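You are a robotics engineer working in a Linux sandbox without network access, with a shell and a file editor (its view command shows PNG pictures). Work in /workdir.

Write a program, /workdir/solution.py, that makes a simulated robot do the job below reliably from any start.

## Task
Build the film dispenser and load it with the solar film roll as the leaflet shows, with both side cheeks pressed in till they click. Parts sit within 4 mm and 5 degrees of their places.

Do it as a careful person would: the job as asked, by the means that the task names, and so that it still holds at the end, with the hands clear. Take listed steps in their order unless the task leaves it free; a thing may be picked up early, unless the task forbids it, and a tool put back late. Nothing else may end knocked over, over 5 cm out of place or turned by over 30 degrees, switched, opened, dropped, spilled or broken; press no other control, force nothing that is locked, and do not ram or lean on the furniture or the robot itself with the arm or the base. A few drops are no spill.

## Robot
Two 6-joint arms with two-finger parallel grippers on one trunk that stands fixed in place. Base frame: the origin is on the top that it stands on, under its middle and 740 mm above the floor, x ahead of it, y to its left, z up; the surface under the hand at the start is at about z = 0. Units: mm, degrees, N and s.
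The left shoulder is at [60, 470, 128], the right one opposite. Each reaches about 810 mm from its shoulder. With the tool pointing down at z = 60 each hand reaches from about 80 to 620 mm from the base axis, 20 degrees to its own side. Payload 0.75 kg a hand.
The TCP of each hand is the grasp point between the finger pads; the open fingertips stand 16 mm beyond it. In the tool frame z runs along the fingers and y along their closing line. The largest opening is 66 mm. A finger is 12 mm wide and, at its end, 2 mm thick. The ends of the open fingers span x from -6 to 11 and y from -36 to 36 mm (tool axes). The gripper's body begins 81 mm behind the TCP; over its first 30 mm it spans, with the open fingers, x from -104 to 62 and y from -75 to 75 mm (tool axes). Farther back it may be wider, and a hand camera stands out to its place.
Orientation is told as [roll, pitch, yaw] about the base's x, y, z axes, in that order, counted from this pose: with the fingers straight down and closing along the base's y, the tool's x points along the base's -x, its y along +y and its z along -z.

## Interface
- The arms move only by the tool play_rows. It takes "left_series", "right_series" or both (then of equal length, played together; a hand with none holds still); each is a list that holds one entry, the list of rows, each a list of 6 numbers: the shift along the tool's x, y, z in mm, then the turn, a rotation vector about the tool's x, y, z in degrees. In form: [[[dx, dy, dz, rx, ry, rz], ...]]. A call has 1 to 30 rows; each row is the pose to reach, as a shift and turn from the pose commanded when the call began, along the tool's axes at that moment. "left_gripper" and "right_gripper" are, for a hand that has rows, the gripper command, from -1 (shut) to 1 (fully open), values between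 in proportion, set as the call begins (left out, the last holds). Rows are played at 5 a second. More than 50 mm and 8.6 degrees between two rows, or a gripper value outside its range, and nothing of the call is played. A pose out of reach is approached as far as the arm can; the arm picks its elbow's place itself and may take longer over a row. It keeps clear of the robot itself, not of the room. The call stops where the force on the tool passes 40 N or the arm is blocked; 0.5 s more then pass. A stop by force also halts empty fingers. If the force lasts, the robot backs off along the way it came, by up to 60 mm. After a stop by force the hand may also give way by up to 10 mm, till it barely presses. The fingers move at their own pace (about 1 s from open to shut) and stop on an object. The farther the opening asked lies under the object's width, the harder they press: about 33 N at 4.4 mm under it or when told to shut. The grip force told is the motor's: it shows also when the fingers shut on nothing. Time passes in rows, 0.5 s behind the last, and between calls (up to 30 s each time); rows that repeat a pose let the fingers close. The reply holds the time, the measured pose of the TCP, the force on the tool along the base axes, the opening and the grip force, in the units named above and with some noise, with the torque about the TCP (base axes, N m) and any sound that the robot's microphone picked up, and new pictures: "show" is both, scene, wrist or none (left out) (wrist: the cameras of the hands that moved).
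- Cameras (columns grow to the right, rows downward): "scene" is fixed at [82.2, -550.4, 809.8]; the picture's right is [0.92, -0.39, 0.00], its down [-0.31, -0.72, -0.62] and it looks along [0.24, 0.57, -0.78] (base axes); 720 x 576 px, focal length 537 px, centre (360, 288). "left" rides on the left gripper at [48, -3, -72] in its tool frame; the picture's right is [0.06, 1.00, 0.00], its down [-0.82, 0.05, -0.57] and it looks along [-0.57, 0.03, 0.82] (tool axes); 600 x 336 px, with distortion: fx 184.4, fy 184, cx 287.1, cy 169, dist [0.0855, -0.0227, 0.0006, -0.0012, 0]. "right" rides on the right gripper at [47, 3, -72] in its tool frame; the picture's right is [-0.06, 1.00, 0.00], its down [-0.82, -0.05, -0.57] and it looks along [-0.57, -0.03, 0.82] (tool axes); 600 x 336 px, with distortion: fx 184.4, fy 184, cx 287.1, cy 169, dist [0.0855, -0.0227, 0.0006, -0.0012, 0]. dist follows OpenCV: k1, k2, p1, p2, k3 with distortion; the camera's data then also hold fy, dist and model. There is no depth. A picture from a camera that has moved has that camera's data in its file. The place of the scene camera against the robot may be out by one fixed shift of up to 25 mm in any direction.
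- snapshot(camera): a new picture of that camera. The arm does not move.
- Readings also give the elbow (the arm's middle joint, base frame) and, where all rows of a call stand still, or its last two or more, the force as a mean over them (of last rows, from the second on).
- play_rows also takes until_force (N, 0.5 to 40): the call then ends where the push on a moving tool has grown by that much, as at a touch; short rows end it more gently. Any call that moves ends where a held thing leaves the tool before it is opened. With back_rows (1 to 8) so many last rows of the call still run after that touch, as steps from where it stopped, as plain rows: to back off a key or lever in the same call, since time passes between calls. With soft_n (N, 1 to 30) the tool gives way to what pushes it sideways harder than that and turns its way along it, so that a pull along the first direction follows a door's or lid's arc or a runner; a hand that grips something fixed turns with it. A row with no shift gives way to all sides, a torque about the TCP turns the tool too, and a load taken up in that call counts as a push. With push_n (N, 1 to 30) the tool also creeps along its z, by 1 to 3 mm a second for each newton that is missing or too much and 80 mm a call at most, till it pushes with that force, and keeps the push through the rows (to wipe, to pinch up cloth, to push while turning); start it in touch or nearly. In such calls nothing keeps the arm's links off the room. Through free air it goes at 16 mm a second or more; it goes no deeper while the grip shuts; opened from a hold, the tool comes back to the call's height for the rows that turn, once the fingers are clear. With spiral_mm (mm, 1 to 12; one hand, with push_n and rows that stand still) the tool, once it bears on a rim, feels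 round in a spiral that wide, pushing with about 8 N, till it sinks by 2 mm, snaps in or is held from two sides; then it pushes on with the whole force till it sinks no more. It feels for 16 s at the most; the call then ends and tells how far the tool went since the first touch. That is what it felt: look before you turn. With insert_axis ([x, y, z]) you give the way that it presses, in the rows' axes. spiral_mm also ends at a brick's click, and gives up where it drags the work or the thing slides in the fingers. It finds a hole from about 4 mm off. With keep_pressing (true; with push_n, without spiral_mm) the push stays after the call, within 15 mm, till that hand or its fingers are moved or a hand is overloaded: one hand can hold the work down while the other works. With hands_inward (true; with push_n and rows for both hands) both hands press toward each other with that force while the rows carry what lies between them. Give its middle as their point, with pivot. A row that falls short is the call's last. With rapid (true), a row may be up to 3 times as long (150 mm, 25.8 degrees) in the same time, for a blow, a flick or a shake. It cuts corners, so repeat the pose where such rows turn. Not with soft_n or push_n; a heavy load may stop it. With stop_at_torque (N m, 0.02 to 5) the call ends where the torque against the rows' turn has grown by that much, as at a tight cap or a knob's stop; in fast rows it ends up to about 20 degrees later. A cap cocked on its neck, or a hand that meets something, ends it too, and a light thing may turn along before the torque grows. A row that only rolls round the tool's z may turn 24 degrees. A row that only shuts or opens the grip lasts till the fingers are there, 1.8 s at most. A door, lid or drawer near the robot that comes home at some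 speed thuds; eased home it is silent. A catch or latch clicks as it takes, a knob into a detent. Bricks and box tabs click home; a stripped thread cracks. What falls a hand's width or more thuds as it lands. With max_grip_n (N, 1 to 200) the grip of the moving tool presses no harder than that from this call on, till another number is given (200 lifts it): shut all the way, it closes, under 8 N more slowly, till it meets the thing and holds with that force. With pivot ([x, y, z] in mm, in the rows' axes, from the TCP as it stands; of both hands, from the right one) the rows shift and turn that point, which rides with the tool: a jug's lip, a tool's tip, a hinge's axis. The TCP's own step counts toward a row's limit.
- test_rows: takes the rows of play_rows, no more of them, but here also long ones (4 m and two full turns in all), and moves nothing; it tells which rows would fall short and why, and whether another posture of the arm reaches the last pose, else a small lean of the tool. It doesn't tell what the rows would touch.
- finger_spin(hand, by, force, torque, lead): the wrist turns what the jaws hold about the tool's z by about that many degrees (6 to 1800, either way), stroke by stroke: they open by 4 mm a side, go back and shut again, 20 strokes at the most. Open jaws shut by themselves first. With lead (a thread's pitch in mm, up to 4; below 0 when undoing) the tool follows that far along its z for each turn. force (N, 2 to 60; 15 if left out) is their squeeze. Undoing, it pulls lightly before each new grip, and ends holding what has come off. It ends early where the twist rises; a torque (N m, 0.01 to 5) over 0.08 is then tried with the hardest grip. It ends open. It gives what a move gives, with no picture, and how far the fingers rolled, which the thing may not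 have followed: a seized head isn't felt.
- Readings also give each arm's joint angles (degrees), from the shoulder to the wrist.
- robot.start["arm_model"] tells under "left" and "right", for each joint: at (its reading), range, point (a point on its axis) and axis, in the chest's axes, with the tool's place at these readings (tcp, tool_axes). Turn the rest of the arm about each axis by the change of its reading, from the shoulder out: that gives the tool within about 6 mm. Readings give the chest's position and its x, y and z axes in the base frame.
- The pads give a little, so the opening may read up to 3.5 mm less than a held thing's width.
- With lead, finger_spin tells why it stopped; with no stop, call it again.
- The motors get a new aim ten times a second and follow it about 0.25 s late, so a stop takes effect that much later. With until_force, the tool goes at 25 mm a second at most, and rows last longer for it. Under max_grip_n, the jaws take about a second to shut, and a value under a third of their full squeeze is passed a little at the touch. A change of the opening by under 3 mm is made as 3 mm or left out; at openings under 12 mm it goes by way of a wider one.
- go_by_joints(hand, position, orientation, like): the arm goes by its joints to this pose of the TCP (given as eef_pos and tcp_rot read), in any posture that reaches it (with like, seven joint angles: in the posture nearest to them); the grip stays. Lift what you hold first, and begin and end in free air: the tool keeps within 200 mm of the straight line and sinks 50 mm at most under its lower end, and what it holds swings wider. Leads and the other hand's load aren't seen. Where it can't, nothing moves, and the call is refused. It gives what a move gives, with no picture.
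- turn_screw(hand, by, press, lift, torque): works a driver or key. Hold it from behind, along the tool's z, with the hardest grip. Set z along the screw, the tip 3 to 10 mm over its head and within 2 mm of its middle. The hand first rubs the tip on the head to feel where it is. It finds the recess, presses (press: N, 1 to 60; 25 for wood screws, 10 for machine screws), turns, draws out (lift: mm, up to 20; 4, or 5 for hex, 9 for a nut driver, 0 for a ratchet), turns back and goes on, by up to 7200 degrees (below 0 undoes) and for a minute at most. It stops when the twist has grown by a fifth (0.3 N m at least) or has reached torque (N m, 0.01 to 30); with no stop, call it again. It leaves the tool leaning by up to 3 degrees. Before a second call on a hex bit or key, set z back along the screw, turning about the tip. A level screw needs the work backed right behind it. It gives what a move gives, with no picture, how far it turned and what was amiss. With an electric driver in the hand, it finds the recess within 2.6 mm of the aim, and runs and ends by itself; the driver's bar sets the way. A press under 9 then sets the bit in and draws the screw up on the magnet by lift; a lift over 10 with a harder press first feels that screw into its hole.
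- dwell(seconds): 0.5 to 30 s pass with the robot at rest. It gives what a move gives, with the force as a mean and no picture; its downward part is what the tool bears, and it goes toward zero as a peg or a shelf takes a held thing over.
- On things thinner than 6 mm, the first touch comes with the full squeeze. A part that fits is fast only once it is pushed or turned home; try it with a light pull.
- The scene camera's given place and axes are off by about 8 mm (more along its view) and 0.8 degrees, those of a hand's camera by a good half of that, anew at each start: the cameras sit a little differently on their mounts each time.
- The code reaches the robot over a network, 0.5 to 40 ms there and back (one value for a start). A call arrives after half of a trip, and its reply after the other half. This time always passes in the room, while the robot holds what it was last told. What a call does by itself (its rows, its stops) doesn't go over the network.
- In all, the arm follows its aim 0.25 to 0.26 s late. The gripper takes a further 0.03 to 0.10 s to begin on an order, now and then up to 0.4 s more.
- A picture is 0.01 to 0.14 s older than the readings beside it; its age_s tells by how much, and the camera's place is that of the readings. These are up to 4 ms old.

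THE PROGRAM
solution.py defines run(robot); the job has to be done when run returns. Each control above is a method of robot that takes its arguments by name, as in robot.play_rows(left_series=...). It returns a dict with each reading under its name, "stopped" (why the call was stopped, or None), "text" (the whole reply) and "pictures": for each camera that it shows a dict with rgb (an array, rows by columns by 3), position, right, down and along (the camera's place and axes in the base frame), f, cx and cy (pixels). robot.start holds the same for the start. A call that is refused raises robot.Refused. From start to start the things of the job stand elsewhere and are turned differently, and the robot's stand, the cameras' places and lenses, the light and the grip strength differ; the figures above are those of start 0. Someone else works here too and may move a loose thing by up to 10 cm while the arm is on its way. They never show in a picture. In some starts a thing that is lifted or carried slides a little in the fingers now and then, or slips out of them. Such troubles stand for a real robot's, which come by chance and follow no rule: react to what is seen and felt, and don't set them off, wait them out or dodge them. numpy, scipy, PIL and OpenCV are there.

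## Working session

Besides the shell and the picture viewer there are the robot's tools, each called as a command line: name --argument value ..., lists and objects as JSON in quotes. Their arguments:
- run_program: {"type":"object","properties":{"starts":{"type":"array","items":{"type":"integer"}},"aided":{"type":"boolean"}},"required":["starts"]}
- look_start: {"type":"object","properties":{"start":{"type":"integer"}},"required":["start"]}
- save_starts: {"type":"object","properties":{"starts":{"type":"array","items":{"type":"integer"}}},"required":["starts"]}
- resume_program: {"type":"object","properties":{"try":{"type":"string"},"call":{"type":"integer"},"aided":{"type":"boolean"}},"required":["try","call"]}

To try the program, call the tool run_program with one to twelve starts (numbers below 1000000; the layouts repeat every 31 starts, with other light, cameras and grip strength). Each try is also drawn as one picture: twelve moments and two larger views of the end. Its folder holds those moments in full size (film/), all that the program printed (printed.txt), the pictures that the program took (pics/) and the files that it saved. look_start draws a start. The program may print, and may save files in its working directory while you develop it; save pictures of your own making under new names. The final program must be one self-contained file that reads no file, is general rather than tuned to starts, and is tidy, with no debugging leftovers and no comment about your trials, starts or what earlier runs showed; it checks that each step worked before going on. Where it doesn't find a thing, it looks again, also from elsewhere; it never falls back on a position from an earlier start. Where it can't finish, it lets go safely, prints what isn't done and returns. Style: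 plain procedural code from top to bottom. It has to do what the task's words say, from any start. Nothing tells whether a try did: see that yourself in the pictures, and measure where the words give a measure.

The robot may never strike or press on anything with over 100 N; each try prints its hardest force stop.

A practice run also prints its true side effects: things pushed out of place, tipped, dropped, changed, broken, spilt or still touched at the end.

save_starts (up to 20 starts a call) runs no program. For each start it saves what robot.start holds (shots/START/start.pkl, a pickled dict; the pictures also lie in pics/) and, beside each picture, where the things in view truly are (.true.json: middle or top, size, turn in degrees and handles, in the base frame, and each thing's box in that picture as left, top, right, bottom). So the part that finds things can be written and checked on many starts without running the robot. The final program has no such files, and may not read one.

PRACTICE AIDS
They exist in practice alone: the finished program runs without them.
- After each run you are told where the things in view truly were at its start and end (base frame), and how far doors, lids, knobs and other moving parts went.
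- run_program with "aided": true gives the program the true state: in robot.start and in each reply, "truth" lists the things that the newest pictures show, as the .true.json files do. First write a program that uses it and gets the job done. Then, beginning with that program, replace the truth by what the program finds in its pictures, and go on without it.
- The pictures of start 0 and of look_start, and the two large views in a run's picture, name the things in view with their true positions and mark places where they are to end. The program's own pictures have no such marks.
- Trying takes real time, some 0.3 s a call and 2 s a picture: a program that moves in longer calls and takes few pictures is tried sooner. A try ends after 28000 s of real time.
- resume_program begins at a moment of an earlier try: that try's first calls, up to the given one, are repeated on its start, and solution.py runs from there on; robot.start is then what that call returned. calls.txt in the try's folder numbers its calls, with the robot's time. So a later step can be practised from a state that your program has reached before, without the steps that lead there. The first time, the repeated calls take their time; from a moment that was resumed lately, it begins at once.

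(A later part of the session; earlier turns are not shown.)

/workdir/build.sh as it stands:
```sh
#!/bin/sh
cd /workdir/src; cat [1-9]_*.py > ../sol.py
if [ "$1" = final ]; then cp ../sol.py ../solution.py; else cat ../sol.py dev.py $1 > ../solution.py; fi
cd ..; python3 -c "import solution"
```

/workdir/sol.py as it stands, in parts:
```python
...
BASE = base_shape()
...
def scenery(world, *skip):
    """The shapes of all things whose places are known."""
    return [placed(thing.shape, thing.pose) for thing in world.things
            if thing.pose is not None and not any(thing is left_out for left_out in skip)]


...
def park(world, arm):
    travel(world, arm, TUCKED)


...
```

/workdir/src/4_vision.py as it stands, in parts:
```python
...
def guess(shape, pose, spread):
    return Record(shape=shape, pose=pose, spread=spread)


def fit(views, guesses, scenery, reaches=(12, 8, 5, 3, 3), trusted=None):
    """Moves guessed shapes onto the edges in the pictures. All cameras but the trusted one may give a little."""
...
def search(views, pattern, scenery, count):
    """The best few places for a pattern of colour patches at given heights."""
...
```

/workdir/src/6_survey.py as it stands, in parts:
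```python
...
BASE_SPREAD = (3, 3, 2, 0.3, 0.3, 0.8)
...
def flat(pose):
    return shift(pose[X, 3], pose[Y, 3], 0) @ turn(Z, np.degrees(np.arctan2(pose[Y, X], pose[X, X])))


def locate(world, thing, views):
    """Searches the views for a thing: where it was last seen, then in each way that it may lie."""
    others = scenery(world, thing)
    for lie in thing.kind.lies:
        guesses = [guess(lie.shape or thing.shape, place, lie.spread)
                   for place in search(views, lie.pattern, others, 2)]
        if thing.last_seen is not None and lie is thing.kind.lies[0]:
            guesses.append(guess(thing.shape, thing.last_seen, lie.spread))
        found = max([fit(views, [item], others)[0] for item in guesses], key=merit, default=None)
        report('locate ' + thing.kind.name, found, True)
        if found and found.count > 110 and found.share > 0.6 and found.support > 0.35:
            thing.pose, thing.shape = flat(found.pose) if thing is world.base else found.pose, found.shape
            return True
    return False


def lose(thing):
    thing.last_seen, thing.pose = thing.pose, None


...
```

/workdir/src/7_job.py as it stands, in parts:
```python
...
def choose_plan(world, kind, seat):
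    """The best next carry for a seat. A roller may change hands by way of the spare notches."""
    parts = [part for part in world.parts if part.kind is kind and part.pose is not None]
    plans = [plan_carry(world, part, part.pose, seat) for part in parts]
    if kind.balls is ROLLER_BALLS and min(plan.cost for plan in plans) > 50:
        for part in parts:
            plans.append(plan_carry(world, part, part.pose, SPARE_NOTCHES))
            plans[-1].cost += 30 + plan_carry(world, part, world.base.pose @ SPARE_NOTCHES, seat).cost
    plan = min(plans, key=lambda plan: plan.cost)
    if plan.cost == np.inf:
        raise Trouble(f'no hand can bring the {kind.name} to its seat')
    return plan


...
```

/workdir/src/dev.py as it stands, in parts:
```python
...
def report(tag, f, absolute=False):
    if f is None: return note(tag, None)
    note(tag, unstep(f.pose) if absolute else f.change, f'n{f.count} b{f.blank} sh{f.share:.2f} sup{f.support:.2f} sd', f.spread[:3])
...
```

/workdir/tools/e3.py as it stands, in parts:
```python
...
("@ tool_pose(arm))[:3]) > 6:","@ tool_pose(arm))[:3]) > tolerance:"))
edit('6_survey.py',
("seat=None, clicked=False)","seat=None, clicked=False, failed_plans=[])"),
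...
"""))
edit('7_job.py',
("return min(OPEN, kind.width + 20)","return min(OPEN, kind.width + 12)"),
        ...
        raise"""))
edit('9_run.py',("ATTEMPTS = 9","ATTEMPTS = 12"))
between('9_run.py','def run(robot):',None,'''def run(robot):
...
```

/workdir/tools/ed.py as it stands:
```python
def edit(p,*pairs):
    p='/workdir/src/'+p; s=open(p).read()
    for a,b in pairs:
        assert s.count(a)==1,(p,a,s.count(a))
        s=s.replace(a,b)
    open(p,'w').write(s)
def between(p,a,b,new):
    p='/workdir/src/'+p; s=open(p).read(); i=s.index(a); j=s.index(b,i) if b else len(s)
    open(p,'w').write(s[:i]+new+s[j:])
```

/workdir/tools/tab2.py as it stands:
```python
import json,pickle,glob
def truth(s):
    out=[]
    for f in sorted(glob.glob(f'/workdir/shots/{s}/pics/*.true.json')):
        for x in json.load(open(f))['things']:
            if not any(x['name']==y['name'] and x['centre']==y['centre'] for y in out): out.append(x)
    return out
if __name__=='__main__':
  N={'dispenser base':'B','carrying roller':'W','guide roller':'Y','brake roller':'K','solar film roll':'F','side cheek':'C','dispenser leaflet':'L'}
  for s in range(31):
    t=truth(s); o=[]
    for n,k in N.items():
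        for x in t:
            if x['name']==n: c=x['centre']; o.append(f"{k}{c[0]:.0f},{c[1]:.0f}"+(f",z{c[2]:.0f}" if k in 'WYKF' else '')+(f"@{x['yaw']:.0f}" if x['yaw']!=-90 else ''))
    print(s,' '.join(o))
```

```bash
cd /workdir; ls runs; grep -h "locate" runs/015_start*/notes.txt | awk '{print}' | cut -c1-150 | sort -k3,4 | awk '{$1="";print}' | head -130; cd tools; python3 tab2.py | head -40
```

```text
002_start1
004_start1
005_start1
005_start2
006_start1
006_start12
006_start21
007_start1
008_start1
009_start0
009_start1
009_start23
010_start12
011_start12
012_start12
013_start12
013_start15
013_start2
013_start30
014_start0
014_start12
014_start2
014_start30
014_start5
014_start9
015_start0
015_start1
015_start10
015_start11
015_start3
015_start30
015_start4
015_start5
015_start6
015_start7
015_start8
015_start9
 locate brake roller 452.3 306.3 13.0 0.0 -0.0 88.9 n179 sh0.60 sup0.53 sd 0.9 0.8 1.0
 locate brake roller 420.1 247.7 23.3 -0.0 0.0 90.1 n287 sh0.91 sup0.89 sd 1.1 0.7 1.1
 locate brake roller 453.7 333.3 71.2 0.1 -0.1 88.4 n155 sh0.53 sup0.53 sd 2.2 0.8 4.0
 locate brake roller 455.9 305.0 14.4 1.0 -1.1 88.1 n120 sh0.42 sup0.38 sd 2.0 0.7 1.9
 locate brake roller 634.1 411.0 89.6 -3.8 3.6 85.5 n112 sh0.71 sup0.35 sd 1.9 2.4 2.5
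 locate brake roller 453.8 333.3 74.0 1.6 -1.7 88.6 n202 sh0.49 sup0.47 sd 1.5 0.7 2.1
 locate brake roller 455.5 304.9 14.7 1.3 -1.3 88.1 n191 sh0.50 sup0.44 sd 0.9 0.6 1.2
 locate brake roller 455.6 304.7 15.6 1.6 -1.6 88.0 n189 sh0.49 sup0.44 sd 0.9 0.6 1.2
 locate brake roller 453.8 332.8 74.9 1.6 -1.6 88.6 n254 sh0.49 sup0.30 sd 1.5 0.6 2.1
 locate brake roller 454.8 305.4 14.3 0.8 -0.8 88.4 n255 sh0.54 sup0.48 sd 0.8 0.6 1.0
 locate brake roller 454.9 305.3 14.9 1.0 -1.0 88.3 n253 sh0.53 sup0.47 sd 0.8 0.6 1.0
 locate brake roller 489.8 306.6 16.0 -0.0 2.1 -0.1 n237 sh0.77 sup0.74 sd 1.2 0.7 1.3
 locate brake roller 419.8 248.7 22.8 -0.6 0.6 90.0 n250 sh0.94 sup0.94 sd 1.4 0.7 1.2
 locate brake roller 367.9 202.9 19.5 0.0 -0.0 90.4 n252 sh0.91 sup0.86 sd 0.8 0.7 1.2
 locate brake roller 453.2 306.2 12.2 -0.0 0.0 88.8 n626 sh0.71 sup0.69 sd 0.5 0.4 0.7
 locate brake roller 419.6 247.2 23.0 -0.1 0.1 90.1 n265 sh0.83 sup0.80 sd 0.8 0.7 0.9
 locate brake roller 489.5 306.8 15.3 0.0 2.2 0.2 n162 sh0.61 sup0.57 sd 1.2 0.8 2.4
 locate brake roller 360.7 303.6 20.7 0.0 -0.0 90.7 n286 sh0.93 sup0.92 sd 0.8 0.7 1.0
 locate brake roller 417.5 255.2 21.4 -0.1 0.1 90.6 n275 sh0.86 sup0.68 sd 1.0 0.7 1.0
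 locate brake roller 489.5 306.7 13.4 -0.0 2.4 0.0 n192 sh0.66 sup0.64 sd 1.0 0.7 1.5
 locate brake roller 419.8 247.1 22.7 0.4 -0.3 90.1 n281 sh0.94 sup0.92 sd 0.9 0.7 1.0
 locate brake roller 417.6 255.2 21.7 -0.1 0.1 90.6 n289 sh0.92 sup0.91 sd 0.9 0.7 1.0
 locate brake roller 360.8 303.9 20.0 -0.2 0.2 90.6 n266 sh0.94 sup0.92 sd 0.9 0.7 1.1
 locate brake roller 214.5 0.2 120.5 -3.9 3.2 87.7 n146 sh0.45 sup0.12 sd 1.5 0.7 1.6
 locate brake roller 247.1 -35.1 64.6 0.4 -0.4 87.9 n127 sh0.71 sup0.45 sd 1.0 0.8 2.3
 locate brake roller 257.3 -8.0 44.8 -0.1 0.1 87.6 n6 sh0.38 sup0.18 sd 2.4 5.4 5.7
 locate brake roller 419.8 349.8 21.7 -0.6 0.7 90.0 n283 sh0.89 sup0.73 sd 1.4 0.7 1.1
 locate brake roller 419.7 247.6 23.3 0.1 -0.1 90.1 n282 sh0.96 sup0.95 sd 0.8 0.7 0.9
 locate brake roller 417.4 255.7 21.4 -0.1 0.1 90.6 n313 sh0.94 sup0.93 sd 0.8 0.7 0.9
 locate brake roller 420.4 349.5 21.9 0.0 -0.0 90.1 n286 sh0.87 sup0.85 sd 1.0 0.7 0.9
 locate brake roller 414.5 250.7 21.3 0.2 -0.2 89.7 n291 sh0.91 sup0.90 sd 0.9 0.7 0.9
 locate brake roller 417.3 256.0 21.1 -0.5 0.5 90.6 n295 sh0.94 sup0.93 sd 0.8 0.7 0.9
 locate brake roller 420.0 350.1 21.7 0.1 -0.1 90.1 n294 sh0.91 sup0.90 sd 0.8 0.7 1.0
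 locate brake roller 415.0 251.9 21.1 -0.2 0.2 89.8 n279 sh0.89 sup0.88 sd 0.9 0.7 1.2
 locate brake roller 419.8 349.7 21.8 -0.0 0.0 90.0 n261 sh0.91 sup0.90 sd 0.8 0.7 1.0
 locate brake roller 366.4 204.5 22.2 0.2 -0.2 90.8 n283 sh0.94 sup0.92 sd 0.9 0.7 1.1
 locate brake roller 414.9 251.2 21.0 -0.0 0.0 89.8 n285 sh0.90 sup0.88 sd 0.9 0.7 0.9
 locate brake roller 419.7 349.4 21.5 0.2 -0.2 90.0 n294 sh0.91 sup0.90 sd 0.8 0.7 0.9
 locate brake roller 366.2 203.8 22.2 -0.1 0.1 90.8 n271 sh0.87 sup0.86 sd 0.8 0.7 1.1
 locate brake roller 414.7 252.0 20.5 -0.3 0.2 89.8 n283 sh0.93 sup0.86 sd 0.9 0.7 1.0
 locate brake roller 415.0 251.0 21.1 -0.2 0.1 89.8 n308 sh0.90 sup0.89 sd 1.3 0.7 0.9
 locate brake roller 366.0 203.6 22.5 0.6 -0.5 90.8 n305 sh0.96 sup0.95 sd 1.2 0.7 0.9
 locate brake roller 415.1 252.7 18.2 -0.3 0.3 89.7 n269 sh0.88 sup0.66 sd 1.1 0.7 2.0
 locate brake roller 367.0 203.4 23.3 0.3 -0.2 90.8 n295 sh0.94 sup0.93 sd 1.1 0.7 1.0
 locate brake roller 431.3 249.9 21.3 -0.1 0.1 89.9 n293 sh0.91 sup0.91 sd 0.9 0.7 0.9
 locate brake roller 431.4 250.2 21.5 -0.1 0.1 89.9 n302 sh0.93 sup0.92 sd 1.0 0.7 1.0
 locate brake roller 414.5 253.1 20.9 -0.1 0.1 89.7 n297 sh0.94 sup0.93 sd 0.8 0.7 0.9
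 locate brake roller 417.4 254.9 20.5 0.2 -0.2 90.6 n737 sh0.83 sup0.56 sd 0.5 0.4 0.7
 locate brake roller 365.9 203.8 22.1 -0.1 0.1 90.7 n296 sh0.92 sup0.85 sd 0.8 0.7 0.9
 locate brake roller 364.9 199.0 21.9 -0.1 0.1 89.6 n622 sh0.82 sup0.47 sd 0.6 0.4 0.9
 locate brake roller 419.1 247.9 20.3 -0.3 0.3 89.8 n700 sh0.83 sup0.51 sd 0.6 0.4 0.8
 locate brake roller 452.0 306.1 11.2 0.1 -0.1 88.9 n543 sh0.80 sup0.75 sd 0.5 0.5 0.8
 locate brake roller 415.5 253.5 21.1 -0.0 0.0 89.9 n294 sh0.94 sup0.93 sd 0.8 0.7 1.0
 locate brake roller 431.0 250.4 21.5 0.1 -0.1 89.9 n301 sh0.92 sup0.91 sd 0.9 0.7 0.9
 locate brake roller 415.4 250.7 19.3 -0.1 0.1 89.7 n668 sh0.83 sup0.49 sd 0.6 0.5 0.7
 locate brake roller 431.3 250.6 20.7 0.2 -0.2 90.0 n767 sh0.85 sup0.57 sd 0.6 0.4 0.6
 locate brake roller 368.2 202.4 19.6 0.4 -0.4 90.6 n762 sh0.83 sup0.57 sd 0.5 0.4 0.7
 locate brake roller 419.9 349.7 20.9 0.2 -0.1 90.0 n494 sh0.85 sup0.58 sd 0.6 0.5 1.1
 locate brake roller 414.9 253.3 21.0 -0.2 0.2 89.8 n300 sh0.95 sup0.90 sd 0.8 0.7 1.2
 locate brake roller 431.4 250.4 21.6 -0.2 0.2 89.9 n312 sh0.94 sup0.93 sd 1.0 0.7 0.9
 locate brake roller 360.7 303.2 19.4 -0.1 0.1 90.6 n638 sh0.85 sup0.68 sd 0.6 0.4 0.9
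 locate brake roller 367.4 204.6 20.5 -0.6 0.6 90.5 n743 sh0.81 sup0.52 sd 0.6 0.4 0.7
 locate brake roller 491.7 306.0 16.6 -0.0 2.9 -0.1 n537 sh0.77 sup0.74 sd 0.5 0.5 0.5
 locate brake roller 415.9 253.7 20.7 -0.3 0.3 89.8 n304 sh0.94 sup0.94 sd 1.2 0.7 1.0
 locate brake roller 415.9 253.0 19.7 -0.1 0.1 89.9 n618 sh0.85 sup0.46 sd 0.7 0.4 0.8
 locate brake roller 430.6 249.7 21.3 0.1 -0.1 90.0 n279 sh0.96 sup0.95 sd 0.9 0.8 1.1
 locate brake roller 415.5 253.2 20.4 -0.0 0.0 89.9 n268 sh0.88 sup0.87 sd 0.8 0.7 0.9
 locate brake roller 431.7 250.8 21.3 0.2 -0.2 89.9 n273 sh0.93 sup0.93 sd 0.9 0.7 1.2
 locate brake roller 415.8 252.7 21.0 -0.1 0.1 89.8 n274 sh0.93 sup0.92 sd 1.0 0.7 1.2
 locate brake roller 415.5 253.7 21.1 -0.2 0.2 89.8 n305 sh0.93 sup0.92 sd 1.0 0.7 0.9
 locate brake roller 431.2 250.3 21.5 -0.1 0.1 89.9 n307 sh0.96 sup0.95 sd 1.0 0.7 0.9
 locate brake roller 416.0 252.3 20.1 -0.0 0.0 89.8 n288 sh0.94 sup0.88 sd 0.8 0.7 1.2
 locate brake roller 431.6 250.6 20.9 -0.0 0.0 90.0 n275 sh0.86 sup0.75 sd 0.8 0.7 1.1
 locate brake roller 431.2 250.5 21.8 -0.3 0.3 89.9 n308 sh0.93 sup0.91 sd 1.3 0.7 0.8
 locate brake roller 415.4 252.6 20.9 0.1 -0.1 89.8 n293 sh0.93 sup0.92 sd 0.8 0.7 0.9
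 locate brake roller 415.3 253.6 21.0 0.1 -0.1 89.8 n296 sh0.90 sup0.89 sd 0.8 0.7 1.0
 locate carrying roller 532.7 168.5 15.7 0.1 -0.1 91.6 n290 sh0.97 sup0.82 sd 0.8 0.7 1.1
 locate carrying roller 99.9 174.2 12.7 -0.1 0.1 96.9 n301 sh0.99 sup0.95 sd 0.9 0.7 1.0
 locate carrying roller 509.4 276.9 13.0 0.0 -0.0 87.6 n312 sh0.98 sup0.90 sd 0.9 0.7 1.0
 locate carrying roller 265.3 175.2 12.6 0.7 -0.9 81.1 n281 sh0.98 sup0.90 sd 1.0 0.8 1.4
 locate carrying roller 150.8 169.3 11.9 0.2 -0.3 64.5 n496 sh0.92 sup0.75 sd 0.6 0.6 0.8
 locate carrying roller 579.1 298.3 13.3 -0.1 0.1 77.0 n450 sh0.96 sup0.83 sd 0.8 0.6 0.8
 locate carrying roller 105.3 241.1 10.9 0.1 -0.2 67.4 n261 sh0.85 sup0.62 sd 0.8 0.8 0.9
 locate carrying roller 215.4 347.5 21.4 -0.1 0.1 89.7 n437 sh0.93 sup0.79 sd 0.7 0.4 0.8
 locate carrying roller 380.8 347.1 21.0 -0.0 0.0 89.7 n591 sh0.94 sup0.80 sd 0.5 0.4 0.7
 locate carrying roller 527.9 220.1 13.1 0.0 -0.0 91.5 n532 sh0.94 sup0.76 sd 0.7 0.5 0.7
 locate carrying roller 546.1 272.9 13.5 -0.5 0.4 90.4 n297 sh0.94 sup0.70 sd 1.0 0.9 1.2
 locate carrying roller 88.9 191.6 13.2 -0.2 0.2 86.6 n451 sh0.90 sup0.71 sd 0.7 0.6 0.8
 locate carrying roller 151.0 236.2 11.9 -0.1 0.1 99.0 n328 sh0.94 sup0.83 sd 0.6 0.5 0.9
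 locate carrying roller 205.5 128.0 12.5 -0.1 0.0 103.5 n707 sh0.94 sup0.69 sd 0.5 0.4 0.8
 locate carrying roller 470.2 250.2 20.9 -0.0 0.0 89.9 n660 sh0.93 sup0.86 sd 0.5 0.5 0.7
 locate carrying roller 535.0 306.4 18.3 -1.8 2.5 70.6 n554 sh0.92 sup0.74 sd 0.6 0.4 0.7
 locate carrying roller 100.1 174.4 12.3 -0.1 0.1 96.9 n725 sh0.91 sup0.73 sd 0.5 0.5 0.8
 locate carrying roller 266.3 376.7 13.3 -0.3 0.3 84.9 n270 sh0.87 sup0.72 sd 0.7 0.5 1.1
 locate carrying roller 422.7 202.9 21.1 0.2 -0.2 90.7 n710 sh0.89 sup0.86 sd 0.4 0.5 0.7
 locate carrying roller 509.2 277.7 13.0 0.1 -0.1 87.5 n797 sh0.93 sup0.77 sd 0.5 0.4 0.7
 locate carrying roller 105.8 103.7 12.4 -0.4 0.4 88.0 n708 sh0.95 sup0.79 sd 0.5 0.5 0.7
 locate carrying roller 210.0 287.2 11.8 -0.2 0.2 88.4 n849 sh0.94 sup0.73 sd 0.6 0.3 0.7
 locate carrying roller 256.7 203.9 19.9 -0.3 0.3 90.6 n693 sh0.93 sup0.87 sd 0.6 0.4 0.7
 locate carrying roller 415.6 304.0 20.4 0.0 -0.0 90.8 n697 sh0.96 sup0.85 sd 0.6 0.4 0.6
 locate carrying roller 421.8 204.9 21.6 -0.5 0.5 90.5 n731 sh0.93 sup0.81 sd 0.5 0.4 0.6
 locate carrying roller 463.6 119.7 12.0 -0.0 0.0 85.6 n1103 sh0.96 sup0.82 sd 0.5 0.4 0.6
 locate carrying roller 181.1 158.3 10.8 -0.2 0.2 92.8 n764 sh0.94 sup0.73 sd 0.5 0.4 0.7
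 locate carrying roller 543.8 284.6 12.7 -0.4 0.4 100.5 n454 sh0.94 sup0.81 sd 0.7 0.7 0.8
 locate film roll 222.8 -278.7 34.9 0.4 -2.4 18.4 n274 sh0.82 sup0.80 sd 0.9 0.7 0.9
 locate film roll 249.3 -424.2 39.0 -1.3 1.3 90.9 n290 sh0.86 sup0.84 sd 0.8 0.7 0.9
 locate film roll 248.9 -423.5 37.5 -1.8 1.8 89.8 n275 sh0.88 sup0.86 sd 0.8 0.8 1.0
 locate film roll 123.9 -158.8 27.2 2.6 -2.6 108.6 n305 sh1.00 sup1.00 sd 0.9 0.7 0.9
 locate film roll 211.6 -351.2 34.6 -1.3 -1.2 173.5 n257 sh0.87 sup0.85 sd 0.8 0.7 1.0
 locate film roll 122.5 -156.2 25.6 0.1 -0.8 108.2 n242 sh0.84 sup0.82 sd 0.9 0.7 1.2
 locate film roll 123.4 -156.2 26.1 -0.0 -0.7 108.4 n309 sh0.90 sup0.88 sd 0.7 0.7 0.9
 locate film roll 299.8 -379.4 36.1 0.2 -0.2 90.7 n680 sh0.78 sup0.75 sd 0.5 0.4 0.6
 locate film roll 125.8 -265.9 35.2 0.1 -2.4 5.7 n491 sh0.80 sup0.78 sd 0.4 0.5 0.6
 locate film roll 199.8 -336.2 33.8 -3.7 0.5 166.5 n619 sh0.77 sup0.70 sd 0.4 0.5 0.5
 locate film roll 239.3 -429.3 37.7 0.6 -0.6 89.7 n557 sh0.78 sup0.77 sd 0.6 0.4 0.7
 locate film roll 209.7 -350.3 35.4 -4.0 0.3 174.8 n405 sh0.69 sup0.67 sd 0.5 0.7 0.6
 locate film roll 508.5 -472.3 28.6 0.2 -0.0 170.6 n303 sh0.76 sup0.66 sd 0.8 0.7 0.7
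 locate film roll 222.3 -280.3 35.4 0.4 -2.8 17.8 n551 sh0.74 sup0.64 sd 0.4 0.5 0.6
 locate film roll 304.9 -281.6 27.5 0.0 -0.0 8.8 n927 sh0.85 sup0.84 sd 0.4 0.4 0.5
 locate film roll 177.6 -312.2 35.7 -4.1 0.9 160.3 n530 sh0.77 sup0.68 sd 0.5 0.5 0.6
 locate film roll 250.9 -426.6 37.6 0.7 -0.7 90.6 n583 sh0.79 sup0.72 sd 0.6 0.4 0.7
 locate film roll 31.3 -209.4 27.7 -0.5 0.4 100.0 n314 sh0.70 sup0.65 sd 0.6 0.8 0.8
 locate film roll 122.3 -150.5 27.2 -0.2 0.1 108.3 n835 sh0.79 sup0.76 sd 0.4 0.4 0.5
 locate guide roller 224.6 -0.2 12.3 0.8 -0.0 178.3 n260 sh0.99 sup0.99 sd 1.0 0.8 1.3
 locate guide roller 362.0 254.8 21.7 0.1 -0.0 90.6 n297 sh0.96 sup0.96 sd 0.8 0.7 0.9
 locate guide roller 359.0 250.4 22.0 -0.1 0.1 89.8 n296 sh0.93 sup0.91 sd 0.8 0.7 0.9
 locate guide roller 225.1 -0.2 12.7 0.0 0.4 -1.5 n312 sh1.00 sup1.00 sd 1.0 0.7 0.9
 locate guide roller 362.2 254.9 21.8 -0.1 0.1 90.6 n317 sh0.99 sup0.99 sd 1.2 0.7 0.9
 locate guide roller 359.9 251.0 21.9 -0.0 0.0 89.8 n302 sh0.93 sup0.92 sd 0.8 0.7 0.9
 locate guide roller 359.5 250.5 22.2 0.2 -0.2 89.8 n283 sh0.95 sup0.94 sd 1.2 0.7 1.0
0 B275,-67@173 W218,287,z11@-92 W423,300,z20 Y313,300,z20 K368,300,z20 F178,-311,z34@160 C405,-275 C405,-345 L597,-6@-85
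1 B369,-68@-86 W151,168,z11@-116 W581,291,z11@-104 Y363,250,z20 K418,250,z20 F295,-380,z36 C455,-325 C455,-395 L667,-77@-88
2 B334,-65@20 W146,220,z11@-58 W473,250,z20 Y363,250,z20 K418,250,z20 F295,-380,z36 C455,-325 C455,-395 L654,-83@-88
3 B210,1@88 W208,350,z20 W373,350,z20 Y263,350,z20 K445,310,z11@-91 F121,-264,z34@7 C355,-225 C355,-295 L575,15@-91
4 B374,-94@-96 W154,234,z11@99 W473,250,z20 Y363,250,z20 K418,250,z20 F512,-472,z27@-9 C455,-325 C455,-395 L635,12@-79
5 B363,-103@-84 W184,156,z11@93 W547,282,z11@101 Y363,250,z20 K418,250,z20 F126,-153,z27@108 C455,-325 C455,-395 L664,-104@-92
6 B412,-75@-86 W193,128,z11@-76 W522,305,z16@71 Y363,250,z20 K418,250,z20 F197,-350,z33@175 C455,-325 C455,-395 L648,-110@-91
7 B297,-133@161 W258,200,z20 W423,200,z20 Y313,200,z20 K368,200,z20 F245,-430,z36 C405,-375 C405,-445 L609,-128@-94
8 B331,-12@-93 W113,101,z11@-93 W471,116,z11@85 Y313,300,z20 K500,301,z17@0 F40,-211,z27@-81 C405,-275 C405,-345 L621,2@-89
9 B305,-125@3 W91,190,z11@-93 W551,275,z11@91 Y307,3,z11@179 K368,200,z20 F245,-430,z36 C405,-375 C405,-445 L608,-101@-86
10 B328,-116@172 W104,244,z11@-113 W528,222,z11@-89 Y363,250,z20 K418,250,z20 F199,-334,z33@167 C455,-325 C455,-395 L664,33@-91
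11 B234,-96@173 W100,174,z11@-84 W423,200,z20 Y313,200,z20 K368,200,z20 F301,-284,z27@8 C405,-375 C405,-445 L555,-55@-91
12 B260,-44@-163 W108,220,z11@150 W552,391,z11 Y313,300,z20 K368,300,z20 F425,-446,z27@-6 C405,-275 C405,-345 L590,17@-84
13 B246,-91@-60 W97,263,z16@144 W373,250,z20 Y263,250,z20 K318,250,z20 F365,-512,z27@177 C355,-325 C355,-395 L555,-67@-87
14 B241,-30@87 W258,300,z20 W523,336,z16@-134 Y314,398,z20@-93 K368,300,z20 F172,-314,z34@-24 C405,-275 C405,-345 L589,-16@-84
15 B298,-184@-7 W172,144,z11@-78 W491,260,z11@-86 Y313,200,z20 K368,200,z20 F245,-430,z36 C405,-375 C405,-445 L612,-121
16 B321,-77@-76 W54,219,z11@78 W423,250,z20 Y313,250,z20 K368,250,z20 F163,-346,z33@-7 C405,-325 C405,-395 L593,-87@-88
17 B269,-50@-170 W308,250,z20 W473,250,z20 Y103,200,z11@127 K418,250,z20 F266,-350,z36@-5 C455,-325 C456,-395 L638,-25@-80
18 B309,-25@-176 W175,219,z11@-118 W473,250,z20 Y363,250,z20 K418,250,z20 F202,-346,z33@172 C455,-325 C455,-395 L630,-67@-93
19 B250,-70@4 W147,229,z11@110 W474,224,z11@90 Y313,250,z20 K368,250,z20 F340,-531,z27@4 C405,-325 C405,-395 L616,-36@-92
20 B338,-128@-86 W71,222,z11@74 W423,200,z20 Y174,-164,z11@94 K368,200,z20 F245,-430,z36 C405,-375 C405,-445 L595,-57@-83
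21 B255,-68@11 W120,231,z11@-91 W423,300,z20 Y487,142,z11@-92 K368,300,z20 F151,-294,z33@-41 C405,-275 C405,-345 L614,-36@-91
22 B256,-196@-173 W129,153,z11@99 W423,200,z20 Y313,200,z20 K368,200,z20 F292,-586,z27@179 C405,-375 C405,-445 L606,-159@-86
23 B308,116@-85 W12,200,z11@-40 W487,508,z11@95 Y263,450,z20 K318,450,z20 F195,-180,z36 C355,-125 C355,-195 L557,139@-91
24 B402,-114@108 W308,250,z20 W473,250,z20 Y363,250,z20 K126,146,z11@110 F115,-302,z27@-19 C455,-325 C455,-395 L661,-137@-91
25 B317,-20 W156,283,z16@-13 W462,218,z11@82 Y148,79,z11@-71 K368,300,z20 F152,-192,z27@-179 C405,-275 C405,-345 L618,-22@-87
26 B326,-50@4 W61,205,z11@48 W493,352,z11@105 Y313,300,z20 K368,300,z20 F432,-439,z27@7 C405,-275 C405,-345 L613,-25
27 B327,-70@34 W158,247,z11@62 W564,284,z16@-131 Y363,250,z20 K418,250,z20 F295,-380,z36 C455,-325 C455,-395 L656,-83@-86
28 B351,-106@-88 W308,250,z20 W532,282,z16@-63 Y185,287,z11@-105 K418,250,z20 F153,-265,z27@35 C455,-325 C455,-395 L667,-87@-91
29 B322,-70@-87 W180,265,z11@87 W473,250,z20 Y492,-60,z11@-95 K418,250,z20 F295,-380,z36 C455,-325 C455,-395 L663,-48@-89
30 B443,-27@90 W265,377,z11@85 W508,277,z11@88 Y363,350,z20 K418,350,z20 F221,-280,z34@18 C455,-225 C455,-295 L663,21@-86
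```

```bash
cd /workdir/tools; cat > /tmp/e1.py <<'EOF'
from ed import *
between('6_survey.py', 'def locate(world, thing, views):', 'def lose(thing):', '''def locate(world, thing, views, hints=()):
    """Searches the views for a thing: at the hinted poses, and in each way that it may lie."""
    others, finds = scenery(world, thing), []
    guesses = [guess(thing.shape, hint, thing.kind.lies[0].spread) for hint in hints]
    for lie in thing.kind.lies:
        guesses += [guess(lie.shape or thing.shape, place, lie.spread)
                    for place in search(views, lie.pattern, others, 2)]
        while guesses:
            found, = fit(views, [guesses.pop()], others)
            report('locate ' + thing.kind.name, found, True)
            if found.count > 110 and found.share > 0.6 and found.support > 0.35:
                finds.append(found)
        if any(found.share > 0.8 for found in finds):
            break
    if finds:
        found = max(finds, key=merit)
        thing.pose, thing.shape = flat(found.pose) if thing is world.base else found.pose, found.shape
    return bool(finds)


''')
EOF
cat ed.py; python3 /tmp/e1.py 2>&1 | tail -3; sed -n '/^def locate/,/^def survey/p' ../src/6_survey.py
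```

```text
def edit(p,*pairs):
    p='/workdir/src/'+p; s=open(p).read()
    for a,b in pairs:
        assert s.count(a)==1,(p,a,s.count(a))
        s=s.replace(a,b)
    open(p,'w').write(s)
def between(p,a,b,new):
    p='/workdir/src/'+p; s=open(p).read(); i=s.index(a); j=s.index(b,i) if b else len(s)
    open(p,'w').write(s[:i]+new+s[j:])
  File "/tmp/e1.py", line 1, in <module>
    from ed import *
ModuleNotFoundError: No module named 'ed'
def locate(world, thing, views):
    """Searches the views for a thing: where it was last seen, then in each way that it may lie."""
    others = scenery(world, thing)
    for lie in thing.kind.lies:
        guesses = [guess(lie.shape or thing.shape, place, lie.spread)
                   for place in search(views, lie.pattern, others, 2)]
        if thing.last_seen is not None and lie is thing.kind.lies[0]:
            guesses.append(guess(thing.shape, thing.last_seen, lie.spread))
        found = max([fit(views, [item], others)[0] for item in guesses], key=merit, default=None)
        report('locate ' + thing.kind.name, found, True)
        if found and found.count > 110 and found.share > 0.6 and found.support > 0.35:
            thing.pose, thing.shape = flat(found.pose) if thing is world.base else found.pose, found.shape
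            return True
    return False


def lose(thing):
    thing.last_seen, thing.pose = thing.pose, None


def find_again(world, thing):
    """Looks round the place where a thing was last seen, then over the whole table."""
    arms, views = [arm for arm in world.arms if not arm.load], []
    world.floor = HIGH_FLOOR
    if thing.last_seen is not None:
        arm = min(arms, key=lambda arm: norm(thing.last_seen[:3, 3] - SHOULDERS[arm.name]))
        area = guess(BASE, flat(thing.last_seen), BASE_SPREAD)
        while len(views) < 6 and not (len(views) > 2 and locate(world, thing, views)):
            views.append(look_at(world, arm, [area], scenery(world, thing), views, 260))
        park(world, arm)
    for arm in arms:
        if thing.pose is None:
            views += sweep(world, arm)
            park(world, arm)
            locate(world, thing, views)
    if thing.pose is None:
        thing.last_seen = None
        raise Trouble(f'the {thing.kind.name} was not found')
    world.floor = LOW_FLOOR


def survey(world):
```

```bash
cd /workdir/tools; cat >> /tmp/e1.py <<'EOF'
edit('6_survey.py',
('''def find_again(world, thing):
    """Looks round the place where a thing was last seen, then over the whole table."""
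    arms, views = [arm for arm in world.arms if not arm.load], []
''','''def find_again(world, thing, seat):
    """Looks round the place where a thing was last seen, then over the whole table."""
    arms, views = [arm for arm in world.arms if not arm.load], []
    hints = [] if thing is world.base else [world.base.pose @ seat]
'''),
('''        area = guess(BASE, flat(thing.last_seen), BASE_SPREAD)
        while len(views) < 6 and not (len(views) > 2 and locate(world, thing, views)):''',
'''        area = guess(BASE, flat(thing.last_seen), BASE_SPREAD)
        hints.append(thing.last_seen)
        while len(views) < 6 and not (len(views) > 2 and locate(world, thing, views, hints)):'''),
('''            park(world, arm)
            locate(world, thing, views)
''','''            park(world, arm)
            locate(world, thing, views, hints)
'''))
edit('9_run.py', ('find_again(world, thing)', 'find_again(world, thing, seat)'))
edit('7_job.py', ('''    if plan.cost == np.inf:
        raise Trouble''', '''    if plan.cost == np.inf:
        for part in parts:
            lose(part)
        raise Trouble'''))
EOF
PYTHONPATH=. python3 /tmp/e1.py; cd ..; ./build.sh
```

```text
(no output)
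```

run_program --starts '[2,3,13,14,16,17,18,19,20,22]' --aided true

```text
start 2: the program ran to its end; ended at 874 s after 396 calls; force stops 0; side effects: none; picture: runs/016_start2/film.png
truly, at the start (base frame, mm): dispenser base middle [334.0, -65.0, 12.0], turned 20.0 degrees; carrying roller middle [146.0, 220.0, 11.0], turned -58.0 degrees; guide roller middle [363.0, 250.0, 20.0], turned -90.0 degrees; brake roller middle [418.0, 250.0, 20.0], turned -90.0 degrees; carrying roller middle [473.0, 250.0, 20.0], turned -90.0 degrees; solar film roll middle [295.0, -380.0, 36.0], turned -90.0 degrees; side cheek middle [455.0, -325.0, 69.0], turned -90.0 degrees; side cheek middle [455.0, -395.0, 69.0], turned -90.0 degrees; dispenser leaflet middle [654.0, -83.0, 133.0], turned -88.0 degrees
truly, at the end (base frame, mm): dispenser base middle [334.0, -65.0, 12.0], turned 20.0 degrees; carrying roller middle [326.0, -42.0, 43.0], turned 20.0 degrees; guide roller middle [354.0, -120.0, 43.0], turned -160.0 degrees; brake roller middle [335.0, -62.0, 111.0], turned 20.0 degrees; carrying roller middle [340.0, -85.0, 43.0], turned -160.0 degrees; solar film roll middle [333.0, -63.0, 73.0], turned -160.0 degrees; side cheek middle [213.0, -106.0, 69.0], turned -160.0 degrees; side cheek middle [454.0, -20.0, 69.0], turned -160.0 degrees; roller wax tub middle [700.0, 480.0, 45.0], turned -72.0 degrees
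125 While fitting the side cheek: something is in the way of the right hand.
290 While fitting the guide roller: the right hand has no clear way.
396 The dispenser is built and loaded.
396 calls 397 pictures 122 cpu 84 time 873.9

start 3: the program ran to its end; ended at 769 s after 331 calls; force stops 0; side effects: none; picture: runs/016_start3/film.png
truly, at the start (base frame, mm): dispenser base middle [210.0, 1.0, 12.0], turned 88.0 degrees; carrying roller middle [208.0, 350.0, 20.0], turned -90.0 degrees; guide roller middle [263.0, 350.0, 20.0], turned -90.0 degrees; brake roller middle [445.0, 310.0, 11.0], turned -91.0 degrees; carrying roller middle [373.0, 350.0, 20.0], turned -90.0 degrees; solar film roll middle [121.0, -264.0, 34.0], turned 7.0 degrees; side cheek middle [355.0, -225.0, 69.0], turned -90.0 degrees; side cheek middle [355.0, -295.0, 69.0], turned -90.0 degrees; dispenser leaflet middle [575.0, 15.0, 133.0], turned -91.0 degrees; roller wax tub middle [600.0, 580.0, 45.0], turned -72.0 degrees
truly, at the end (base frame, mm): dispenser base middle [210.0, 1.0, 12.0], turned 88.0 degrees; carrying roller middle [184.0, 1.0, 43.0], turned 88.0 degrees; guide roller middle [267.0, 0.0, 43.0], turned 88.0 degrees; brake roller middle [207.0, 1.0, 111.0], turned 88.0 degrees; carrying roller middle [230.0, 1.0, 43.0], turned 88.0 degrees; solar film roll middle [207.0, 2.0, 73.0], turned 88.0 degrees; side cheek middle [203.0, -127.0, 69.0], turned -92.0 degrees; side cheek middle [211.0, 129.0, 69.0], turned -92.0 degrees; dispenser leaflet middle [575.0, 15.0, 133.0], turned -91.0 degrees
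331 While fitting the brake roller: the right hand has no clear way.
331 While fitting the brake roller: the right hand has no clear way.
331 While fitting the brake roller: the right hand has no clear way.
331 While fitting the brake roller: the right hand has no clear way.
331 While fitting the brake roller: the right hand has no clear way.
331 While fitting the brake roller: the right hand has no clear way.
331 While fitting the brake roller: the right hand has no clear way.
331 While fitting the brake roller: the right hand has no clear way.
331 While fitting the brake roller: the right hand has no clear way.
331 While fitting the brake roller: the right hand has no clear way.
331 While fitting the brake roller: the right hand has no clear way.
331 Giving up, because the brake roller could not be fitted. Not fitted: brake roller.
331 calls 332 pictures 101 cpu 107 time 768.8

start 13: the program ran to its end; ended at 1027 s after 438 calls; force stops 0; side effects: none; picture: runs/016_start13/film.png
truly, at the start (base frame, mm): dispenser base middle [246.0, -91.0, 12.0], turned -60.0 degrees; carrying roller middle [97.0, 263.0, 16.0], turned 144.0 degrees; guide roller middle [263.0, 250.0, 20.0], turned -90.0 degrees; brake roller middle [318.0, 250.0, 20.0], turned -90.0 degrees; carrying roller middle [373.0, 250.0, 20.0], turned -90.0 degrees; solar film roll middle [365.0, -512.0, 27.0], turned 177.0 degrees; side cheek middle [355.0, -325.0, 69.0], turned -90.0 degrees; side cheek middle [355.0, -395.0, 69.0], turned -90.0 degrees; dispenser leaflet middle [555.0, -67.0, 133.0], turned -87.0 degrees
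truly, at the end (base frame, mm): dispenser base middle [246.0, -91.0, 12.0], turned -60.0 degrees; carrying roller middle [267.0, -78.0, 43.0], turned -60.0 degrees; guide roller middle [196.0, -119.0, 43.0], turned 120.0 degrees; brake roller middle [248.0, -90.0, 111.0], turned 120.0 degrees; carrying roller middle [229.0, -102.0, 43.0], turned 120.0 degrees; solar film roll middle [248.0, -90.0, 73.0], turned 120.0 degrees; side cheek middle [184.0, 21.0, 69.0], turned -60.0 degrees; side cheek middle [312.0, -201.0, 69.0], turned 120.0 degrees; roller wax tub middle [600.0, 480.0, 45.0], turned -72.0 degrees; core plug box middle [610.0, -590.0, 26.0], turned -99.0 degrees
140 While fitting the side cheek: something is in the way of the right hand.
280 While fitting the guide roller: the left hand was stopped: stopped in row 8 (left hand): the held thing left the tool; the commanded pose is now the measured one.
308 While fitting the guide roller: the right hand found no place to look from.
438 The dispenser is built and loaded.
438 calls 439 pictures 130 cpu 140 time 1026.6

start 14: the program ran to its end; ended at 1051 s after 462 calls; force stops 0; side effects: none; picture: runs/016_start14/film.png
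truly, at the start (base frame, mm): dispenser base middle [241.0, -30.0, 12.0], turned 87.0 degrees; carrying roller middle [258.0, 300.0, 20.0], turned -90.0 degrees; guide roller middle [314.0, 398.0, 20.0], turned -93.0 degrees; brake roller middle [368.0, 300.0, 20.0], turned -90.0 degrees; carrying roller middle [523.0, 336.0, 16.0], turned -134.0 degrees; solar film roll middle [172.0, -314.0, 34.0], turned -24.0 degrees; side cheek middle [405.0, -275.0, 69.0], turned -90.0 degrees; side cheek middle [405.0, -345.0, 69.0], turned -90.0 degrees; dispenser leaflet middle [589.0, -16.0, 133.0], turned -84.0 degrees
truly, at the end (base frame, mm): dispenser base middle [241.0, -30.0, 12.0], turned 87.0 degrees; carrying roller middle [261.0, -29.0, 43.0], turned 87.0 degrees; guide roller middle [298.0, -34.0, 43.0], turned 87.0 degrees; brake roller middle [238.0, -30.0, 111.0], turned 87.0 degrees; carrying roller middle [216.0, -31.0, 43.0], turned 87.0 degrees; solar film roll middle [239.0, -31.0, 73.0], turned -93.0 degrees; side cheek middle [244.0, 98.0, 69.0], turned -92.0 degrees; side cheek middle [233.0, -158.0, 69.0], turned 87.0 degrees; roller wax tub middle [650.0, 530.0, 45.0], turned -72.0 degrees; core plug box middle [660.0, -540.0, 26.0], turned -99.0 degrees
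129 While fitting the side cheek: the right hand was stopped: stopped in row 10 (right hand): the held thing left the tool; the commanded pose is now the measured one.
392 While fitting the brake roller: the left hand was stopped: stopped in row 7 (left hand): the held thing left the tool; the commanded pose is now the measured one.
462 The dispenser is built and loaded.
462 calls 463 pictures 139 cpu 116 time 1051.4

start 16: the program ran to its end; ended at 1137 s after 499 calls; force stops 0; side effects: none; picture: runs/016_start16/film.png
truly, at the start (base frame, mm): dispenser base middle [321.0, -77.0, 12.0], turned -76.0 degrees; carrying roller middle [54.0, 219.0, 11.0], turned 78.0 degrees; guide roller middle [313.0, 250.0, 20.0], turned -90.0 degrees; brake roller middle [368.0, 250.0, 20.0], turned -90.0 degrees; carrying roller middle [423.0, 250.0, 20.0], turned -90.0 degrees; solar film roll middle [163.0, -346.0, 33.0], turned -7.0 degrees; side cheek middle [405.0, -325.0, 69.0], turned -90.0 degrees; side cheek middle [405.0, -395.0, 69.0], turned -90.0 degrees; core plug box middle [660.0, -590.0, 26.0], turned -99.0 degrees; dispenser leaflet middle [593.0, -87.0, 133.0], turned -88.0 degrees
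truly, at the end (base frame, mm): dispenser base middle [321.0, -77.0, 12.0], turned -76.0 degrees; carrying roller middle [302.0, -84.0, 43.0], turned 104.0 degrees; guide roller middle [266.0, -92.0, 43.0], turned 104.0 degrees; brake roller middle [324.0, -76.0, 111.0], turned 104.0 degrees; carrying roller middle [346.0, -72.0, 43.0], turned 104.0 degrees; solar film roll middle [324.0, -77.0, 73.0], turned -76.0 degrees; side cheek middle [292.0, 48.0, 69.0], turned -76.0 degrees; side cheek middle [355.0, -200.0, 69.0], turned -76.0 degrees; roller wax tub middle [650.0, 480.0, 45.0], turned -72.0 degrees; core plug box middle [660.0, -590.0, 26.0], turned -99.0 degrees
93 While fitting the side cheek: something is in the way of the right hand.
172 While fitting the side cheek: something is in the way of the right hand.
338 While fitting the film roll: something is in the way of the right hand.
357 While fitting the film roll: something is in the way of the right hand.
379 While fitting the film roll: something is in the way of the right hand.
499 The dispenser is built and loaded.
499 calls 500 pictures 144 cpu 109 time 1136.5

start 17: the program ran to its end; ended at 828 s after 379 calls; force stops 0; side effects: none; picture: runs/016_start17/film.png
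truly, at the start (base frame, mm): dispenser base middle [269.0, -50.0, 12.0], turned -170.0 degrees; carrying roller middle [308.0, 250.0, 20.0], turned -90.0 degrees; guide roller middle [103.0, 200.0, 11.0], turned 127.0 degrees; brake roller middle [418.0, 250.0, 20.0], turned -90.0 degrees; carrying roller middle [473.0, 250.0, 20.0], turned -90.0 degrees; solar film roll middle [266.0, -350.0, 36.0], turned -5.0 degrees; side cheek middle [455.0, -325.0, 69.0], turned -90.0 degrees; side cheek middle [456.0, -395.0, 69.0], turned -90.0 degrees; dispenser leaflet middle [638.0, -25.0, 133.0], turned -80.0 degrees
truly, at the end (base frame, mm): dispenser base middle [269.0, -50.0, 12.0], turned -170.0 degrees; carrying roller middle [275.0, -74.0, 43.0], turned 10.0 degrees; guide roller middle [261.0, 6.0, 43.0], turned -170.0 degrees; brake roller middle [271.0, -52.0, 111.0], turned 10.0 degrees; carrying roller middle [267.0, -30.0, 43.0], turned 10.0 degrees; solar film roll middle [269.0, -52.0, 74.0], turned 10.0 degrees; side cheek middle [143.0, -75.0, 69.0], turned 10.0 degrees; side cheek middle [396.0, -30.0, 69.0], turned -170.0 degrees; roller wax tub middle [700.0, 480.0, 45.0], turned -72.0 degrees
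379 The dispenser is built and loaded.
379 calls 380 pictures 119 cpu 79 time 828.5

start 18: the program ran to its end; ended at 934 s after 422 calls; force stops 0; side effects: none; picture: runs/016_start18/film.png
truly, at the start (base frame, mm): dispenser base middle [309.0, -25.0, 12.0], turned -176.0 degrees; carrying roller middle [175.0, 219.0, 11.0], turned -118.0 degrees; guide roller middle [363.0, 250.0, 20.0], turned -90.0 degrees; brake roller middle [418.0, 250.0, 20.0], turned -90.0 degrees; carrying roller middle [473.0, 250.0, 20.0], turned -90.0 degrees; solar film roll middle [202.0, -346.0, 33.0], turned 172.0 degrees; side cheek middle [455.0, -325.0, 69.0], turned -90.0 degrees; side cheek middle [455.0, -395.0, 69.0], turned -90.0 degrees; dispenser leaflet middle [630.0, -67.0, 133.0], turned -93.0 degrees
truly, at the end (base frame, mm): dispenser base middle [309.0, -25.0, 12.0], turned -176.0 degrees; carrying roller middle [310.0, -4.0, 43.0], turned 4.0 degrees; guide roller middle [305.0, 33.0, 43.0], turned 4.0 degrees; brake roller middle [309.0, -27.0, 111.0], turned 4.0 degrees; carrying roller middle [311.0, -50.0, 43.0], turned -176.0 degrees; solar film roll middle [310.0, -27.0, 74.0], turned -176.0 degrees; side cheek middle [182.0, -37.0, 69.0], turned 4.0 degrees; side cheek middle [437.0, -17.0, 69.0], turned -176.0 degrees; roller wax tub middle [700.0, 480.0, 45.0], turned -72.0 degrees
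272 While fitting the guide roller: the left hand was stopped: stopped in row 9 (left hand): the held thing left the tool; the commanded pose is now the measured one.
422 The dispenser is built and loaded.
422 calls 423 pictures 125 cpu 79 time 933.5

start 19: the program ran to its end; ended at 971 s after 467 calls; force stops 0; side effects: none; picture: runs/016_start19/film.png
truly, at the start (base frame, mm): dispenser base middle [250.0, -70.0, 12.0], turned 4.0 degrees; carrying roller middle [147.0, 229.0, 11.0], turned 110.0 degrees; guide roller middle [313.0, 250.0, 20.0], turned -90.0 degrees; brake roller middle [368.0, 250.0, 20.0], turned -90.0 degrees; carrying roller middle [474.0, 224.0, 11.0], turned 90.0 degrees; solar film roll middle [340.0, -531.0, 27.0], turned 4.0 degrees; side cheek middle [405.0, -325.0, 69.0], turned -90.0 degrees; side cheek middle [405.0, -395.0, 69.0], turned -90.0 degrees; dispenser leaflet middle [616.0, -36.0, 133.0], turned -92.0 degrees; roller wax tub middle [650.0, 480.0, 45.0], turned -72.0 degrees
truly, at the end (base frame, mm): dispenser base middle [250.0, -70.0, 12.0], turned 4.0 degrees; carrying roller middle [249.0, -45.0, 43.0], turned -176.0 degrees; guide roller middle [255.0, -127.0, 43.0], turned -176.0 degrees; brake roller middle [250.0, -68.0, 111.0], turned -176.0 degrees; carrying roller middle [252.0, -90.0, 43.0], turned 4.0 degrees; solar film roll middle [248.0, -68.0, 74.0], turned 4.0 degrees; side cheek middle [377.0, -58.0, 69.0], turned -176.0 degrees; side cheek middle [122.0, -77.0, 69.0], turned 4.0 degrees; roller wax tub middle [650.0, 480.0, 45.0], turned -72.0 degrees; core plug box middle [660.0, -590.0, 26.0], turned -99.0 degrees
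107 While fitting the side cheek: something is in the way of the right hand.
350 While fitting the guide roller: the right hand has no clear way.
467 The dispenser is built and loaded.
467 calls 468 pictures 142 cpu 89 time 971.3

start 20: the program ran to its end; ended at 869 s after 407 calls; force stops 0; side effects: none; picture: runs/016_start20/film.png
truly, at the start (base frame, mm): dispenser base middle [338.0, -128.0, 12.0], turned -86.0 degrees; carrying roller middle [71.0, 222.0, 11.0], turned 74.0 degrees; guide roller middle [174.0, -164.0, 11.0], turned 94.0 degrees; brake roller middle [368.0, 200.0, 20.0], turned -90.0 degrees; carrying roller middle [423.0, 200.0, 20.0], turned -90.0 degrees; solar film roll middle [245.0, -430.0, 36.0], turned -90.0 degrees; side cheek middle [405.0, -375.0, 69.0], turned -90.0 degrees; side cheek middle [405.0, -445.0, 69.0], turned -90.0 degrees; dispenser leaflet middle [595.0, -57.0, 133.0], turned -83.0 degrees
truly, at the end (base frame, mm): dispenser base middle [338.0, -128.0, 12.0], turned -86.0 degrees; carrying roller middle [318.0, -130.0, 43.0], turned 94.0 degrees; guide roller middle [281.0, -131.0, 43.0], turned -85.0 degrees; brake roller middle [341.0, -127.0, 111.0], turned -86.0 degrees; carrying roller middle [363.0, -127.0, 43.0], turned -86.0 degrees; solar film roll middle [341.0, -131.0, 74.0], turned 94.0 degrees; side cheek middle [350.0, -256.0, 69.0], turned 95.0 degrees; side cheek middle [331.0, 0.0, 69.0], turned -85.0 degrees; roller wax tub middle [650.0, 430.0, 45.0], turned -72.0 degrees; core plug box middle [660.0, -640.0, 26.0], turned -99.0 degrees
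407 The dispenser is built and loaded.
407 calls 408 pictures 121 cpu 82 time 869.4

start 22: the program ran to its end; ended at 979 s after 406 calls; force stops 0; side effects: none; picture: runs/016_start22/film.png
truly, at the start (base frame, mm): dispenser base middle [256.0, -196.0, 12.0], turned -173.0 degrees; carrying roller middle [129.0, 153.0, 11.0], turned 99.0 degrees; guide roller middle [313.0, 200.0, 20.0], turned -90.0 degrees; brake roller middle [368.0, 200.0, 20.0], turned -90.0 degrees; carrying roller middle [423.0, 200.0, 20.0], turned -90.0 degrees; solar film roll middle [292.0, -586.0, 27.0], turned 179.0 degrees; side cheek middle [405.0, -375.0, 69.0], turned -90.0 degrees; side cheek middle [405.0, -445.0, 69.0], turned -90.0 degrees; dispenser leaflet middle [606.0, -159.0, 133.0], turned -86.0 degrees
truly, at the end (base frame, mm): dispenser base middle [256.0, -196.0, 12.0], turned -173.0 degrees; carrying roller middle [129.0, 153.0, 11.0], turned 99.0 degrees; guide roller middle [313.0, 200.0, 20.0], turned -90.0 degrees; brake roller middle [368.0, 200.0, 20.0], turned -90.0 degrees; carrying roller middle [423.0, 200.0, 20.0], turned -90.0 degrees; solar film roll middle [292.0, -587.0, 27.0], turned 178.0 degrees; side cheek middle [405.0, -375.0, 69.0], turned -90.0 degrees; side cheek middle [412.0, -503.0, 18.0], turned 90.0 degrees; roller wax tub middle [650.0, 430.0, 45.0], turned -72.0 degrees; core plug box middle [660.0, -640.0, 26.0], turned -99.0 degrees; dispenser leaflet middle [606.0, -159.0, 133.0], turned -86.0 degrees
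85 While fitting the side cheek: the side cheek cannot be made out in the hand.
103 While fitting the side cheek: the side cheek cannot be made out in the hand.
115 While fitting the side cheek: the side cheek cannot be made out in the hand.
142 While fitting the side cheek: something is in the way of the right hand.
173 While fitting the side cheek: something is in the way of the right hand.
204 While fitting the side cheek: something is in the way of the right hand.
237 While fitting the side cheek: something is in the way of the right hand.
286 While fitting the side cheek: something is in the way of the right hand.
305 While fitting the side cheek: something is in the way of the right hand.
330 While fitting the side cheek: something is in the way of the right hand.
359 While fitting the side cheek: something is in the way of the right hand.
390 While fitting the side cheek: something is in the way of the right hand.
390 Giving up, because the side cheek could not be fitted. Not fitted: side cheek, side cheek, carrying roller, carrying roller, guide roller, film roll, brake roller.
406 calls 407 pictures 116 cpu 99 time 979.2
```

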